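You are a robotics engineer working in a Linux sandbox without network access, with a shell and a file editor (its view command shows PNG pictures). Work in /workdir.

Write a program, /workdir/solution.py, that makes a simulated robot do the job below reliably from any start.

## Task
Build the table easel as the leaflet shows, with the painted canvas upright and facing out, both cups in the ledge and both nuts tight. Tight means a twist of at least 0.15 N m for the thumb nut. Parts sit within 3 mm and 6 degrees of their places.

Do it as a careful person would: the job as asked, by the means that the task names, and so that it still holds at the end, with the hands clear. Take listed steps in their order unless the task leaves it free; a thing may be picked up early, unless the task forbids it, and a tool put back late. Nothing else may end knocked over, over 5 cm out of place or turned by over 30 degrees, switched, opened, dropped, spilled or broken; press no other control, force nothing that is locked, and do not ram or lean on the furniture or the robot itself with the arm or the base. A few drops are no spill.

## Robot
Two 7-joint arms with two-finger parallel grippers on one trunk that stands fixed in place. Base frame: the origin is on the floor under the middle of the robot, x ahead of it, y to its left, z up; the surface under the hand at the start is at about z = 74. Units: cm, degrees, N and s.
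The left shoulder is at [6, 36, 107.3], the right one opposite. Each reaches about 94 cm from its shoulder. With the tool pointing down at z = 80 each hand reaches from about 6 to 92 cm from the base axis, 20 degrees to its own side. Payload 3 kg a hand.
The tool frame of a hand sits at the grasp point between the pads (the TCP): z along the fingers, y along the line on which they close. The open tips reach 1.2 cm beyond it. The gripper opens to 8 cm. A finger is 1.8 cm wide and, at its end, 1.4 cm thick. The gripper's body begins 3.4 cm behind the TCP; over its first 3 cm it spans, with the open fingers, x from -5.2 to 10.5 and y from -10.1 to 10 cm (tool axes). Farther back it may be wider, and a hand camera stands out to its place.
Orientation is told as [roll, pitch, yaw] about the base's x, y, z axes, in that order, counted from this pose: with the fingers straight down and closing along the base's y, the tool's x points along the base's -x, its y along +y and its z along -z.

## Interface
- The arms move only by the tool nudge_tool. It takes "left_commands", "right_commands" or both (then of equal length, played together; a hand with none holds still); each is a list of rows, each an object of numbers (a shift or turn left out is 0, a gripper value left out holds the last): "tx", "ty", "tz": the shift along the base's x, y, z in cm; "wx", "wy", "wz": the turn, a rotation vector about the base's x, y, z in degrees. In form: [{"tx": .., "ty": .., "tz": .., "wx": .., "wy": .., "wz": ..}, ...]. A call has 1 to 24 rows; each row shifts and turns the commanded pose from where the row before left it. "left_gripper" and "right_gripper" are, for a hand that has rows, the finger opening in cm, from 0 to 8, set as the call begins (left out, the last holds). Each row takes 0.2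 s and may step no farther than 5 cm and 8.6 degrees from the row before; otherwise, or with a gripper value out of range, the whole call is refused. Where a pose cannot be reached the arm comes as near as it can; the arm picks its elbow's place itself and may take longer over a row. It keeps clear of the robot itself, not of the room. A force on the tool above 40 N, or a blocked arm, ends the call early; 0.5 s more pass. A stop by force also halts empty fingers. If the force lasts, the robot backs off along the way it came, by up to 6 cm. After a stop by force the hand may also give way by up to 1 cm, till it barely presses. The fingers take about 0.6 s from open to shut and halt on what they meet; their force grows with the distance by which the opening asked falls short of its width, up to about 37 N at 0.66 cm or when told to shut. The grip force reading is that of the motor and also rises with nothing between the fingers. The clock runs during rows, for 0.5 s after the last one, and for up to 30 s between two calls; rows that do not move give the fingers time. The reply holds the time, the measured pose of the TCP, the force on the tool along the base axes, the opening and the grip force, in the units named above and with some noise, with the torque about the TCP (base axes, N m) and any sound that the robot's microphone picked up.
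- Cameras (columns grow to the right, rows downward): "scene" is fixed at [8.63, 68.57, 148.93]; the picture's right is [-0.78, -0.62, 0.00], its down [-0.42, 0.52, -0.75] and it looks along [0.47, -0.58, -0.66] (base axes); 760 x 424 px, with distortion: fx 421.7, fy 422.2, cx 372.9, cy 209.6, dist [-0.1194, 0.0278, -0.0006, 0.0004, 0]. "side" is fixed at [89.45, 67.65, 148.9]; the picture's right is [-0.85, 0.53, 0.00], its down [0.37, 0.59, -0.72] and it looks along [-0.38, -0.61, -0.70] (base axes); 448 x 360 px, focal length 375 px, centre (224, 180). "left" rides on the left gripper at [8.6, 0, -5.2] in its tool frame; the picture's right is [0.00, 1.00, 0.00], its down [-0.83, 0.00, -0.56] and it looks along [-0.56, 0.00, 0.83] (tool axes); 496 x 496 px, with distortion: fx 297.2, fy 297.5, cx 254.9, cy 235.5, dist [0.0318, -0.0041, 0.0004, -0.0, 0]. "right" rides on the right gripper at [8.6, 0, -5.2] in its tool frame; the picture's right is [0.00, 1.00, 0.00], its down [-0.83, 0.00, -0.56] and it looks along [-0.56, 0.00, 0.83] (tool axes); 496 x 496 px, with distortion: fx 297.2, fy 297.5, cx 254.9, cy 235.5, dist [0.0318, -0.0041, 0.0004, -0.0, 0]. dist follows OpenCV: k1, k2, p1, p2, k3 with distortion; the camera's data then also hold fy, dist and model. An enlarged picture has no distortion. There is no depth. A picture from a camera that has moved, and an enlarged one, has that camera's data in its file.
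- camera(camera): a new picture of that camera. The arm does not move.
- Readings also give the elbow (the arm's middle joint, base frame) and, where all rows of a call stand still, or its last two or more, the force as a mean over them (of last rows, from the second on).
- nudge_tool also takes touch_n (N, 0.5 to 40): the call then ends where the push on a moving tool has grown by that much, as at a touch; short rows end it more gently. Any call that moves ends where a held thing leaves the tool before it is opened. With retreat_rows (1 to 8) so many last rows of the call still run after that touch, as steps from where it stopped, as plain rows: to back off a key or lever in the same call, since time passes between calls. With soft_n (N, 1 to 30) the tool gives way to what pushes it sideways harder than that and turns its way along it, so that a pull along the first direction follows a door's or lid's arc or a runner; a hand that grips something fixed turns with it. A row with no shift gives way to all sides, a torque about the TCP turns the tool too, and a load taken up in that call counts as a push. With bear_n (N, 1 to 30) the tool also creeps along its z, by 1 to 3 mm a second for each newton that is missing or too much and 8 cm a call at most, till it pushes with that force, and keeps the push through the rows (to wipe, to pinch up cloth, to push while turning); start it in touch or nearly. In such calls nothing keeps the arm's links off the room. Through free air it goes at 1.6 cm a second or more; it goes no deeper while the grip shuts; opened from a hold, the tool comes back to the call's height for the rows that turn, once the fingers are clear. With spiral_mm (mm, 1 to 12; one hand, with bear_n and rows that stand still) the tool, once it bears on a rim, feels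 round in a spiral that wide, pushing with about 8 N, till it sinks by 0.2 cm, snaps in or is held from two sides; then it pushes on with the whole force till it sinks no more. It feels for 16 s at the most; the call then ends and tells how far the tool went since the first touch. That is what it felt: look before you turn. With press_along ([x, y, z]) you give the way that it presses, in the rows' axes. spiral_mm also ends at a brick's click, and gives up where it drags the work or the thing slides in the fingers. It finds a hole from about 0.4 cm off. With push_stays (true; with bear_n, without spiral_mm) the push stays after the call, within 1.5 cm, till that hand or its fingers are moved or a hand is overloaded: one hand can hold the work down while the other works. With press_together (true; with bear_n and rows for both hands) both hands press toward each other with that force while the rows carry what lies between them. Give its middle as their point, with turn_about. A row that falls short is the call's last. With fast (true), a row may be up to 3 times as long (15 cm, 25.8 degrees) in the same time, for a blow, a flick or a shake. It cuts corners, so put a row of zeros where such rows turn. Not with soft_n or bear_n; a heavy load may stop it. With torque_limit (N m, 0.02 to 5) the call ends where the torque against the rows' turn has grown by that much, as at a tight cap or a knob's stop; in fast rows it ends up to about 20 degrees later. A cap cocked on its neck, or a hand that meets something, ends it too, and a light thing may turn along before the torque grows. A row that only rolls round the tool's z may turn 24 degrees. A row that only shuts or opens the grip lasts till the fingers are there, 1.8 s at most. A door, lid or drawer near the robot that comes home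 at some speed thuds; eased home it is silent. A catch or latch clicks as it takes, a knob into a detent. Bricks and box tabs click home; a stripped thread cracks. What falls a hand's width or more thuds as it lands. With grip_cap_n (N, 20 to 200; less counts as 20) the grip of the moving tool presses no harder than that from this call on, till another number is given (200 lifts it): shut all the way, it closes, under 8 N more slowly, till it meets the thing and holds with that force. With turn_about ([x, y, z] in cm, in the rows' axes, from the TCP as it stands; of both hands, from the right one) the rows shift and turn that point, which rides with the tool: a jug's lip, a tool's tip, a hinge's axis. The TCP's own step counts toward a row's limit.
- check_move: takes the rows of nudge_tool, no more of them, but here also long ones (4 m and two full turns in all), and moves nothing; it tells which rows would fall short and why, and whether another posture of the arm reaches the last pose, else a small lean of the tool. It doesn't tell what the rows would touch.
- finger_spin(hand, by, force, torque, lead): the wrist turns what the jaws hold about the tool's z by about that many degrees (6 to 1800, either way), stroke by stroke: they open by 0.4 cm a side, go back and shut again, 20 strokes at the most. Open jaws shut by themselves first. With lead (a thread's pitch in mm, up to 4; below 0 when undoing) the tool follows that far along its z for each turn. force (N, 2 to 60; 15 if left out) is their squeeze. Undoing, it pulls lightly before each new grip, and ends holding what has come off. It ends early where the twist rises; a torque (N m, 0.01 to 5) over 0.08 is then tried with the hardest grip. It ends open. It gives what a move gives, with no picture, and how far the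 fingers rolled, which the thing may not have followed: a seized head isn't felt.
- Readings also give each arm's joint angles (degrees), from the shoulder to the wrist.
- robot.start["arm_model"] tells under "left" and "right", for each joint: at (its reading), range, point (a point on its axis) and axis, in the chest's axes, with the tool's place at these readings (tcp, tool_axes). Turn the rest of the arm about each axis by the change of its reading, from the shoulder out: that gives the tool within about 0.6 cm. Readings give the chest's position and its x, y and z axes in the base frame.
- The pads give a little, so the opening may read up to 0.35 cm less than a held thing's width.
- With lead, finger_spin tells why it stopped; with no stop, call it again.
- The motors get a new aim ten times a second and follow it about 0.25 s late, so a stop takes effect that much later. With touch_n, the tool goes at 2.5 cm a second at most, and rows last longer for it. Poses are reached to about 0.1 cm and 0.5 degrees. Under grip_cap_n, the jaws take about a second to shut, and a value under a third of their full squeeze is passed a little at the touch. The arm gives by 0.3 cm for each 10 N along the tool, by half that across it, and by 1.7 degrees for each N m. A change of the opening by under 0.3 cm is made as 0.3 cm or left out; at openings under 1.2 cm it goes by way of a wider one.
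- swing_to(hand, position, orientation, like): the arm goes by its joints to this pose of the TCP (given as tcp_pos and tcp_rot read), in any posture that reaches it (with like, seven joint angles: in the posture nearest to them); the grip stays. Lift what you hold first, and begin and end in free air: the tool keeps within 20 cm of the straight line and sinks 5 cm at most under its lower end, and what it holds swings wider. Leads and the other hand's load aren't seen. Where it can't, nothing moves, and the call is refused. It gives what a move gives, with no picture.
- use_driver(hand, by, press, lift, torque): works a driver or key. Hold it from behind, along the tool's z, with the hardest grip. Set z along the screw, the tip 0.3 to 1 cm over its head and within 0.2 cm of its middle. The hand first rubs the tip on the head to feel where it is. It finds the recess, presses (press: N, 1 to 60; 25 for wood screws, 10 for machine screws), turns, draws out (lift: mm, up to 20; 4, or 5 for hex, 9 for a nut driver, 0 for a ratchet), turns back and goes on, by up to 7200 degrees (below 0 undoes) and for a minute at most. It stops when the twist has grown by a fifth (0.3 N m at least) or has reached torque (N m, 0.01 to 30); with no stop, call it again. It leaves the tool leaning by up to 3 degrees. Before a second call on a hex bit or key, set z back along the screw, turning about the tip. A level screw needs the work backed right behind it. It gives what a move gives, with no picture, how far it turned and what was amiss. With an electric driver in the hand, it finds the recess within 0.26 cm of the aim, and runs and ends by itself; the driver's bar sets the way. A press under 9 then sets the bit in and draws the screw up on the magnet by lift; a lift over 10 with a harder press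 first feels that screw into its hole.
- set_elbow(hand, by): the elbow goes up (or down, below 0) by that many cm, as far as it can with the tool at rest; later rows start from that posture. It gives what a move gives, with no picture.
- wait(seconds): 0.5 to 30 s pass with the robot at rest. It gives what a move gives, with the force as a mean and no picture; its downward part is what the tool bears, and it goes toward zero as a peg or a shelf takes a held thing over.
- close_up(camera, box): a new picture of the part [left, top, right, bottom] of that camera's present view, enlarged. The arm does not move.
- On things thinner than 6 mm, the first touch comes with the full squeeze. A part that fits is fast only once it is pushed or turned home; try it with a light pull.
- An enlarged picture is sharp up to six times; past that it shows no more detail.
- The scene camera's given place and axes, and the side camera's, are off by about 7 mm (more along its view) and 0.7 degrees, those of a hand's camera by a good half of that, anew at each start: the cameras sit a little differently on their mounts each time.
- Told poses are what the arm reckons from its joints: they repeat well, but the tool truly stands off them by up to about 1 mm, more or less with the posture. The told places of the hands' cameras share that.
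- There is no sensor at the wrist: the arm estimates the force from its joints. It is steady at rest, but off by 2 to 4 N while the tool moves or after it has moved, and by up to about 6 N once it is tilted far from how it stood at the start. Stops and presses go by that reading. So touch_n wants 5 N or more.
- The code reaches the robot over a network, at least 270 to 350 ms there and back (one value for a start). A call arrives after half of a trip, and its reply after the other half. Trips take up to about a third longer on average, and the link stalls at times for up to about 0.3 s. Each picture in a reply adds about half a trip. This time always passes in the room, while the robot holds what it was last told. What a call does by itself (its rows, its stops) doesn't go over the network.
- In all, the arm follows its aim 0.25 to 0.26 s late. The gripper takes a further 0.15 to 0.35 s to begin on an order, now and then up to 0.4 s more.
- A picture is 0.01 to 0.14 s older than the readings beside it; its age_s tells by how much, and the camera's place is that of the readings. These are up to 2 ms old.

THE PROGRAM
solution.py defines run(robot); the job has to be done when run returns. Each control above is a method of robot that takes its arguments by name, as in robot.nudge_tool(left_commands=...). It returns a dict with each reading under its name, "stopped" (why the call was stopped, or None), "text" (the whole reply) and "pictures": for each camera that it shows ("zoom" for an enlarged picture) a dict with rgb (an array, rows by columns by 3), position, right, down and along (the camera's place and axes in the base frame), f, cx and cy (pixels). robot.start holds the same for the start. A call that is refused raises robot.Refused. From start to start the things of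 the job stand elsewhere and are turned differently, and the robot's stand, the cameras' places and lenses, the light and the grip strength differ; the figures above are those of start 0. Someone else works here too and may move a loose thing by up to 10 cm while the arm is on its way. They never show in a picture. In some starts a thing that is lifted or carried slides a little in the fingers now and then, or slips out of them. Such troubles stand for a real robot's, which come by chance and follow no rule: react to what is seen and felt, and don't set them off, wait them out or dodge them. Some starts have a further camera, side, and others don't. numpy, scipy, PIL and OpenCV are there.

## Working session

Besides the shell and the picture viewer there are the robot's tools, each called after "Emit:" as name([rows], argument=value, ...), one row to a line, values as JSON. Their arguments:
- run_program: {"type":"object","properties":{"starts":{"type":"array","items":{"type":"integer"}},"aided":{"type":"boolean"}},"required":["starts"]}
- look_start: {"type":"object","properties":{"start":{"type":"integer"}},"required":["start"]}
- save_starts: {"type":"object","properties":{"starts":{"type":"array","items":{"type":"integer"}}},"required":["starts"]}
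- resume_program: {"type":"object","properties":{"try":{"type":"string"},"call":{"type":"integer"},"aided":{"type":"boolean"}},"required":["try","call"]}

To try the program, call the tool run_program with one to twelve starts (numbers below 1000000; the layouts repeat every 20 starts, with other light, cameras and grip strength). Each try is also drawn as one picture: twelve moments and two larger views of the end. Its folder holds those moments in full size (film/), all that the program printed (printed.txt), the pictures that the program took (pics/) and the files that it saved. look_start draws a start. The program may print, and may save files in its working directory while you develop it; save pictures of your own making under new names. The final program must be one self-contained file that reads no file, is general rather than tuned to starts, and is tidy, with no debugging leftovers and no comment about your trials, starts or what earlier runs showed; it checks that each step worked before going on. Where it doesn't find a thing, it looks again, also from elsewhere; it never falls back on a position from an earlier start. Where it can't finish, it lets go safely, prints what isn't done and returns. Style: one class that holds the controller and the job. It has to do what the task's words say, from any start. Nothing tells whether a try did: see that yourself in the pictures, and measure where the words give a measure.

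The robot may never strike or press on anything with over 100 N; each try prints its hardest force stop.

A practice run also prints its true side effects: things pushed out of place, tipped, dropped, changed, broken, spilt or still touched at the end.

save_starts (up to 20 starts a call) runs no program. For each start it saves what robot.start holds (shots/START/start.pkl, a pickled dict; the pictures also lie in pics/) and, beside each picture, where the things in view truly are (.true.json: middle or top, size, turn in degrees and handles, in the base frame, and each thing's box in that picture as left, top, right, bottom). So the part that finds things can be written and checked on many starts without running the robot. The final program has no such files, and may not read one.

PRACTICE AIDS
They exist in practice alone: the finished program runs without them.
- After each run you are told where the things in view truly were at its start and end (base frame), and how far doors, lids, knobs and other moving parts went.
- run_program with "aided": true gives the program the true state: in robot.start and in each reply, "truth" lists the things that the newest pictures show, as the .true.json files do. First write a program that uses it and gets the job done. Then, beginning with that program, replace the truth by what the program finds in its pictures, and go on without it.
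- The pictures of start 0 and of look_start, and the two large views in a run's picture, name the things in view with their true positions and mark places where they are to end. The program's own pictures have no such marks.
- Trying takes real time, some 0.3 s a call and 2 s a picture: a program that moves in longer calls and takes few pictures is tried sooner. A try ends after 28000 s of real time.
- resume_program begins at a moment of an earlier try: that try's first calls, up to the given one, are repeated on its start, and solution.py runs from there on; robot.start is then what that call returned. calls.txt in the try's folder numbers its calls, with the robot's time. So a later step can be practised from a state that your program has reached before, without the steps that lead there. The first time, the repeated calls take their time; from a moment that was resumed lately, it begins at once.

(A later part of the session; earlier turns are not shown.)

```bash
cd /workdir; cat src/x_dev.py src/x_run1.py src/build.py; cat tmp/common.py tmp/log.sh tmp/ed.py tmp/views.py tmp/mv.py; ls runs runs/039* | head -60
```

```text
import json, pickle, time, os, traceback
np.set_printoptions(precision=2, suppress=True, linewidth=170)
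CFG = json.load(open('/workdir/tmp/dev.json'))




_print = print
def print(*a, **k):
    if k or not CFG.get('keep', 1): return _print(*a, **k)
    import sys
    if sys.exc_info()[0] not in (None, RuntimeError, Enough, AssertionError): a = (*a, traceback.format_exc()[-600:])
    with open('log.txt', 'a') as f: _print(*a, file=f)
    _print(f'[{Proxy.calls}]', ' '.join(map(str, a)).replace('; the commanded pose is now the measured one', '')[-300:])


class Enough(BaseException): pass


class Proxy:
    calls = 0
    def __init__(s, robot, n=0):
        s.robot = robot; s.n = n; s.start = robot.start; s.Refused = robot.Refused; s.truth = robot.start.get('truth')
    def __getattr__(s, name):
        f = getattr(s.robot, name)
        def call(**k):
            s.n += 1; Proxy.calls = s.n
            r = f(**k)
            s.last = r
            return r
        return call


class Dev(EaselBuilder):
    verbose = CFG.get('verbose', 1)
    def log(self, *a):
        if self.verbose:
            with open('log.txt' if CFG.get('keep', 1) else '/dev/stdout', 'a') as f: print(f'[{self.robot.n}]', *a, file=f)
    def view_of(self, hand, picture):
        v = super().view_of(hand, picture); v.n = self.robot.n
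        v.state = pickle.dumps(self.state())
        if CFG.get('keep', 1): pickle.dump((hand, picture, v.state), open(f'v{v.n:03d}.pkl', 'wb'))
        return v
    def state(self):
        things = [{k: v for k, v in vars(t).items() if k != 'shape' or t.kind == 'cloth'} for t in self.things]
        d = {k: v for k, v in vars(self).items() if k not in ('robot', 'locate', 'troubles', 'holds_used', 'holds_failed', 'drop_at', 'drops', 'things', 'base', 'board', 'lens', 'readings', 'body_points', 'finger_points', 'part_points', 'table')}
        return dict(d=d, things=things, n=self.robot.n, table=None if self.table is None else np.packbits(self.table),
                    readings={k: v for k, v in self.readings.items() if k not in ('pictures', 'truth')})
    def restore(self, st):
        vars(self).update(st['d']); self.readings = st['readings']
        self.table = None if st['table'] is None else np.unpackbits(st['table'])[:GRID_SIZE[0] * GRID_SIZE[1]].reshape(GRID_SIZE)
        self.things = [Record(**{'shape': SHAPES.get(t['kind']), 'seat': None, 'parts': (), **t}) for t in st['things']]
        for t in self.things:
            if t.seat is not None: t.seat = min((s for k, s in STEPS), key=lambda s: abs(s - t.seat).sum())
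        if self.things and 'calibrated' not in st['d']: self.calibrated = set(HANDS)
        self.base = next((t for t in self.things if t.kind == 'base'), None)
        self.board = next((t for t in self.things if t.kind == 'board'), None)
    def checkpoint(self, name):
        pickle.dump((self.state(), {h: dict(self.lens[h]) for h in HANDS}), open(f'state_{name}.pkl', 'wb'))
        self.log(f'== {name} cpu {time.process_time():.0f}')
    def fit(self, thing, views, slack, *a, **k):
        r = super().fit(thing, views, slack, *a, **k)
        if any(thing is t for t in self.things) or thing.kind in ('stud', 'easel'):
            sh = apply(r.place, thing.shape.middle) - apply(thing.place, thing.shape.middle); tu = difference(thing.place, r.place)[1]
            if self.verbose > 1 or min(r.supports) < 0.5:
                self.log(f'  fit {thing.kind}@{thing.carrier} v{getattr(views[-1], "n", 0)} sup', np.array(r.supports), 'n=%d' % r.found, 'd', sh, tu.round(1), 'sd', r.doubt[:3] if r.found else '')
            if r.found and CFG.get('keep', 1):
                v = views[-1]; f = f'o{v.n:03d}.png'
                im = cv2.imread(f) if os.path.exists(f) else cv2.resize(v.lens['rgb'][:, :, ::-1], None, fx=1.5, fy=1.5)
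                for u in r.marks[-1].pixels: cv2.circle(im, tuple(np.rint((u + .5) * 1.5 - .5).astype(int).tolist()), 1, (255, 0, 0) if thing.carrier in HANDS else (0, 0, 255), -1)
                cv2.imwrite(f, im)
        return r
    def act(self, control, **a):
        s = super().act(control, **a)
        hand = a.get('hand') or ('left' if 'left_commands' in a else 'right')
        opts = {k: v for k, v in a.items() if not k.endswith('commands')}
        if s or (self.verbose > 1 and (set(opts) & {'bear_n', 'touch_n', 'by'})):
            self.log(' ', control, hand, opts, '->', s, 'F', self.readings[hand + '_wrist_force'], 'at', self.tool(hand)[:3, 3], 'op', self.opening(hand))
        if ('spiral_mm' in a or control == 'finger_spin') and self.verbose > 1 or 'thud' in self.readings['text'] or 'click' in self.readings['text']:
            self.log('   text:', [l for l in self.readings['text'].split('\n') if not l.startswith(('left_', 'right_', 'chest', 'clock'))])
        return s
    def can_follow(self, hand, path):
        ok = super().can_follow(hand, path)
        if not ok: self.log('  cannot follow', hand, 'to', path[-1][:3, 3].round(), 'top %.0f' % max(p[2, 3] for p in path), getattr(self.robot, 'last', {}).get('text', '')[:200])
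        return ok
    def shortfall(self, *a):
        r = super().shortfall(*a)
        if self.verbose > 1: self.log('  shortfall %.2f' % r)
        return r
    def take(self, hand, thing, hold):
        t = self.where(thing) @ hold.frame
        self.log('take', thing.kind, hand, 'at', t[:3, 3].round(1), 'z', t[:3, 2], 'x', t[:3, 0])
        return super().take(hand, thing, hold)
    drop_at = None
    drops = 0
    def travel(self, hand, goal, grip=None):
        th = self.held(hand); d = CFG.get('drop')
        if th and d and traceback.extract_stack()[-2].name in d.get('in', ['line_up']) and self.drops < d['max']:
            if not hasattr(Dev, 'rng'): Dev.rng = np.random.default_rng(d.get('seed', 0) + int(self.lens['left']['rgb'].sum()))
            if not hasattr(Dev, 'first'): Dev.first = Dev.rng.integers(d.get('spread', 1))
            if sum(t.seat is not None for t in self.things) >= Dev.first and self.troubles < d.get('again', 1) and Dev.rng.random() < d['p'].get(th.kind, 0): self.drop_at = Dev.rng.uniform(*d['range']); self.drops += 1
        return super().travel(hand, goal, grip)
    def follow(self, hand, path, *a, **k):
        if self.drop_at is None: return super().follow(hand, path, *a, **k)
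        th = self.held(hand); pts = np.array([self.tool(hand)[:3, 3]] + [p[:3, 3] for p in path])
        s = np.cumsum(length(np.diff(pts, axis=0))); n = min(int(np.searchsorted(s, s[-1] * self.drop_at)), len(path) - 1); self.drop_at = None
        super().follow(hand, path[:n], rest=0)
        at = apply(self.where(th), th.shape.middle)
        super().follow(hand, path[n:n + 1], grip=self.opening(hand) + 1.5, rest=4)
        self.set_grip(hand, 0)
        self.log('DROP', th.kind, at.round(1), 'on base', apply(inverse(self.base.place), at).round(1))
        return 'the held thing left the tool'
    def lumps(self, kind, views, *a):
        r = super().lumps(kind, views, *a); self.log('lumps', kind, [(len(l), l.mean(0).round(1)) for l in r], 'views', [v.n for v in views])
        return r
    def identify(self, kind, views, lump):
        k = len(self.things)
        if CFG.get('keep', 1): pickle.dump((kind, [v.n for v in views], lump), open(f'id{self.robot.n}.pkl', 'wb'))
        super().identify(kind, views, lump)
        self.log('identify', kind, [(apply(t.place, t.shape.middle).round(1), t.place[2, :3]) for t in self.things[k:]])
    def search(self, views):
        super().search(views)
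        self.log('missing', [k for k in KINDS if self.missing(k)])
        self.checkpoint(f't{self.robot.n}')
    def do_step(self, kind, seat):
        if kind in CFG.get('upset', {}) and kind not in Dev.upsets and self.loose(kind):
            Dev.upsets.append(kind); th = self.loose(kind)[0]
            rng = np.random.default_rng(int(self.lens['left']['rgb'].sum()) + len(kind))
            ways = self.ways_to_take(th, th.shape.lifts + th.shape.grasps)
            if ways:
                w = ways[0]; start = th.place; self.park(OTHER[w.hand]); self.take(w.hand, th, w.hold)
                roll = rng.uniform(*CFG['upset'][kind])
                for r in (roll, -roll, 0.8 * roll, -0.8 * roll, 0.6 * roll, -0.6 * roll):
                    goal = shifted(start, (12 + (kind == 'canvas') * 2) * Z + 3 * X * (start[0, 3] < 52)) @ pose(turn=r * X) @ inverse(th.place)
                    if self.effort(w.hand, goal, 8, self.obstacles([th])) < 3:
                        self.travel(w.hand, goal); self.set_grip(w.hand, 8); self.forget(th)
                        self.log('UPSET', kind, round(r)); self.move(w.hand, shifted(goal, 5 * Z))
                        break
                raise RuntimeError('upset')
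        return super().do_step(kind, seat)
    upsets = []
    def persist(self, *a):
        self.troubles = 0
        return super().persist(*a)
    def free_hands(self):
        self.troubles = getattr(self, 'troubles', 0) + 1
        self.log('free_hands')
        if self.troubles > CFG.get('tries', 99): raise Enough('dev: enough')
        return super().free_hands()
    def inspect(self, thing):
        n = self.robot.n; keep = self.locate; out = []
        def spy(t, *a, **k):
            keep(t, *a, **k)
            if t is thing: out.append(difference(t.seat, t.place))
        self.locate = spy
        try: return super().inspect(thing)
        finally:
            del self.locate
            self.log('inspect', thing.kind, *[f'{s} {t.round(1)}' for s, t in out])
    def show(self):
        self.log('; '.join(f'{t.kind} {apply(self.where(t), t.shape.middle).round(1)}' for t in self.things if t.carrier != 'base'))


def make(robot):
    if 'arm_model' in robot.start and not CFG.get('state'):
        return Dev(Proxy(robot))
    st, lens = pickle.load(open(CFG['state'], 'rb'))
    p = Proxy(robot, st['n'])
    p.start = {**st['readings'], 'pictures': lens}
    b = Dev(p); b.restore(st)
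    for t in b.things:
        if t.carrier == 'base' and t.kind in ('rail', 'canvas'): t.place = dict(STEPS)[t.kind]
    return b


def offline(f, start=None):
    st = pickle.load(open(f, 'rb'))
    st = st[0] if len(st) == 2 else pickle.loads(st[2])
    i = int(f.split('_start')[1].split('/')[0])
    class R: Refused = Exception
    R.start = pickle.load(open(f'/workdir/shots/{i % 20}/start.pkl', 'rb'))
    if os.path.exists(os.path.dirname(f) + '/start.pkl'): R.start = pickle.load(open(os.path.dirname(f) + '/start.pkl', 'rb'))
    b = Dev(Proxy(R)); b.restore({**st, 'd': {**st['d']}})
    CFG['keep'] = 0
    return b
def run(robot):
    b = make(robot)
    first = CFG.get('first', -2)
    if first <= -2: pickle.dump(robot.start, open('start.pkl', 'wb'))
    try:
        if CFG.get('survey'): b.look_round((0, 0, 0)); b.show()
        if first <= -2:
            assert b.persist(b.find_parts)
            if b.verbose: b.show()
            b.checkpoint('-1')
        if first <= -1 < CFG.get('last', 99):
            assert b.persist(b.position_base); b.checkpoint('0')
        for i, (kind, seat) in enumerate(STEPS):
            if first <= i < CFG.get('last', 99):
                assert b.persist(b.do_step, kind, seat); b.checkpoint(str(i + 1))
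        b.troubles = 0; b.free_hands(); print('FINISHED')
    except (RuntimeError, Enough, AssertionError):
        print(traceback.format_exc()[-200:])
import sys,glob
src=''.join(open(f).read() for f in sorted(glob.glob('/workdir/src/[a-m]_*.py')))
for n in sys.argv[1:]: src+='\n\n'+open(f'/workdir/src/{n}.py').read()
compile(src,'solution.py','exec')
open('/workdir/solution.py','w').write(src)
import sys; sys.path.insert(0,'/workdir/src')
from devtools import *
G=load_src(['x_dev']); globals().update(G)
def getview(b,d,n):
    keep=b.state()
    hand,pic,st=pickle.load(open(f'{d}/v{n:03d}.pkl','rb')); b.restore(pickle.loads(st)); v=EaselBuilder.view_of(b,hand,pic); v.n=n
    b.restore(keep); return v
def numbers(d): return sorted(int(os.path.basename(f)[1:-4]) for f in glob.glob(d+"/v*.pkl"))
#!/bin/bash
# log.sh RUN [grep pattern]
f=$(ls -d /workdir/runs/$1* | tail -1)/log.txt
sed 's/stopped in row.*as the tool got/TOUCH/; s/  */ /g; s/\[ /[/g' $f | grep -E "${2:-.}" | cut -c1-${3:-220}
def sub(p,*pairs):
    p='/workdir/src/'+p+'.py'
    s=open(p).read()
    for a,b in zip(pairs[::2],pairs[1::2]):
        assert a in s,(p,a)
        s=s.replace(a,b)
    open(p,'w').write(s)
def cut(p,start,end,new):
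    p='/workdir/src/'+p+'.py'
    s=open(p).read()
    a=s.index(start); b=s.index(end,a) if end else len(s)
    open(p,'w').write(s[:a]+new+s[b:])
# views.py RUN cols n1 n2 ... : montage of views (overlay if there is one)
import sys,glob,pickle,os,cv2,numpy as np
d=sorted(glob.glob(f'/workdir/runs/{sys.argv[1]}*'))[-1]; cols=int(sys.argv[2]); ims=[]; S=min(560,1680//cols)
for n in sys.argv[3:]:
    f=f'{d}/o{int(n):03d}.png'
    im=cv2.imread(f) if os.path.exists(f) else pickle.load(open(f'{d}/v{int(n):03d}.pkl','rb'))[1]['rgb'][:,:,::-1]
    im=cv2.resize(np.ascontiguousarray(im[::-1,::-1]),(S,S),interpolation=cv2.INTER_AREA); cv2.putText(im,n,(3,14),0,.5,(0,0,255)); ims.append(im)
while len(ims)%cols: ims.append(ims[0]*0)
cv2.imwrite('/workdir/tmp/a.png',np.vstack([np.hstack(ims[i:i+cols]) for i in range(0,len(ims),cols)]))
# mv.py cols RUN:n ... : montage of views from several runs
import sys,glob,pickle,os,cv2,numpy as np
cols=int(sys.argv[1]); ims=[]; S=min(560,1600//cols)
for a in sys.argv[2:]:
    r,n=a.split(':'); d=sorted(glob.glob(f'/workdir/runs/*{r}'))[-1]
    im=pickle.load(open(f'{d}/v{int(n):03d}.pkl','rb'))[1]['rgb'][:,:,::-1]
    im=cv2.resize(np.ascontiguousarray(im[::-1,::-1]),(S,S),interpolation=cv2.INTER_AREA); cv2.putText(im,a,(3,14),0,.5,(0,0,255)); ims.append(im)
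while len(ims)%cols: ims.append(ims[0]*0)
cv2.imwrite('/workdir/tmp/a.png',np.vstack([np.hstack(ims[i:i+cols]) for i in range(0,len(ims),cols)]))
runs:
034_start122
034_start124
034_start125
034_start127
034_start129
034_start130
034_start131
034_start132
034_start133
034_start136
035_start140
035_start142
035_start148
035_start152
035_start154
035_start155
035_start156
035_start157
035_start158
035_start159
037_start160
037_start161
037_start162
037_start163
037_start164
037_start165
037_start166
037_start167
037_start168
037_start169
037_start170
037_start171
038_start180
038_start181
038_start186
038_start187
039_start182
039_start183
039_start184
039_start185
039_start188
039_start189
039_start190
039_start191
039_start192
039_start193
039_start194
039_start195

runs/039_start182:
calls.txt
film
film.png
log.txt
o019.png
o039.png
o057.png
o078.png
o080.png
```

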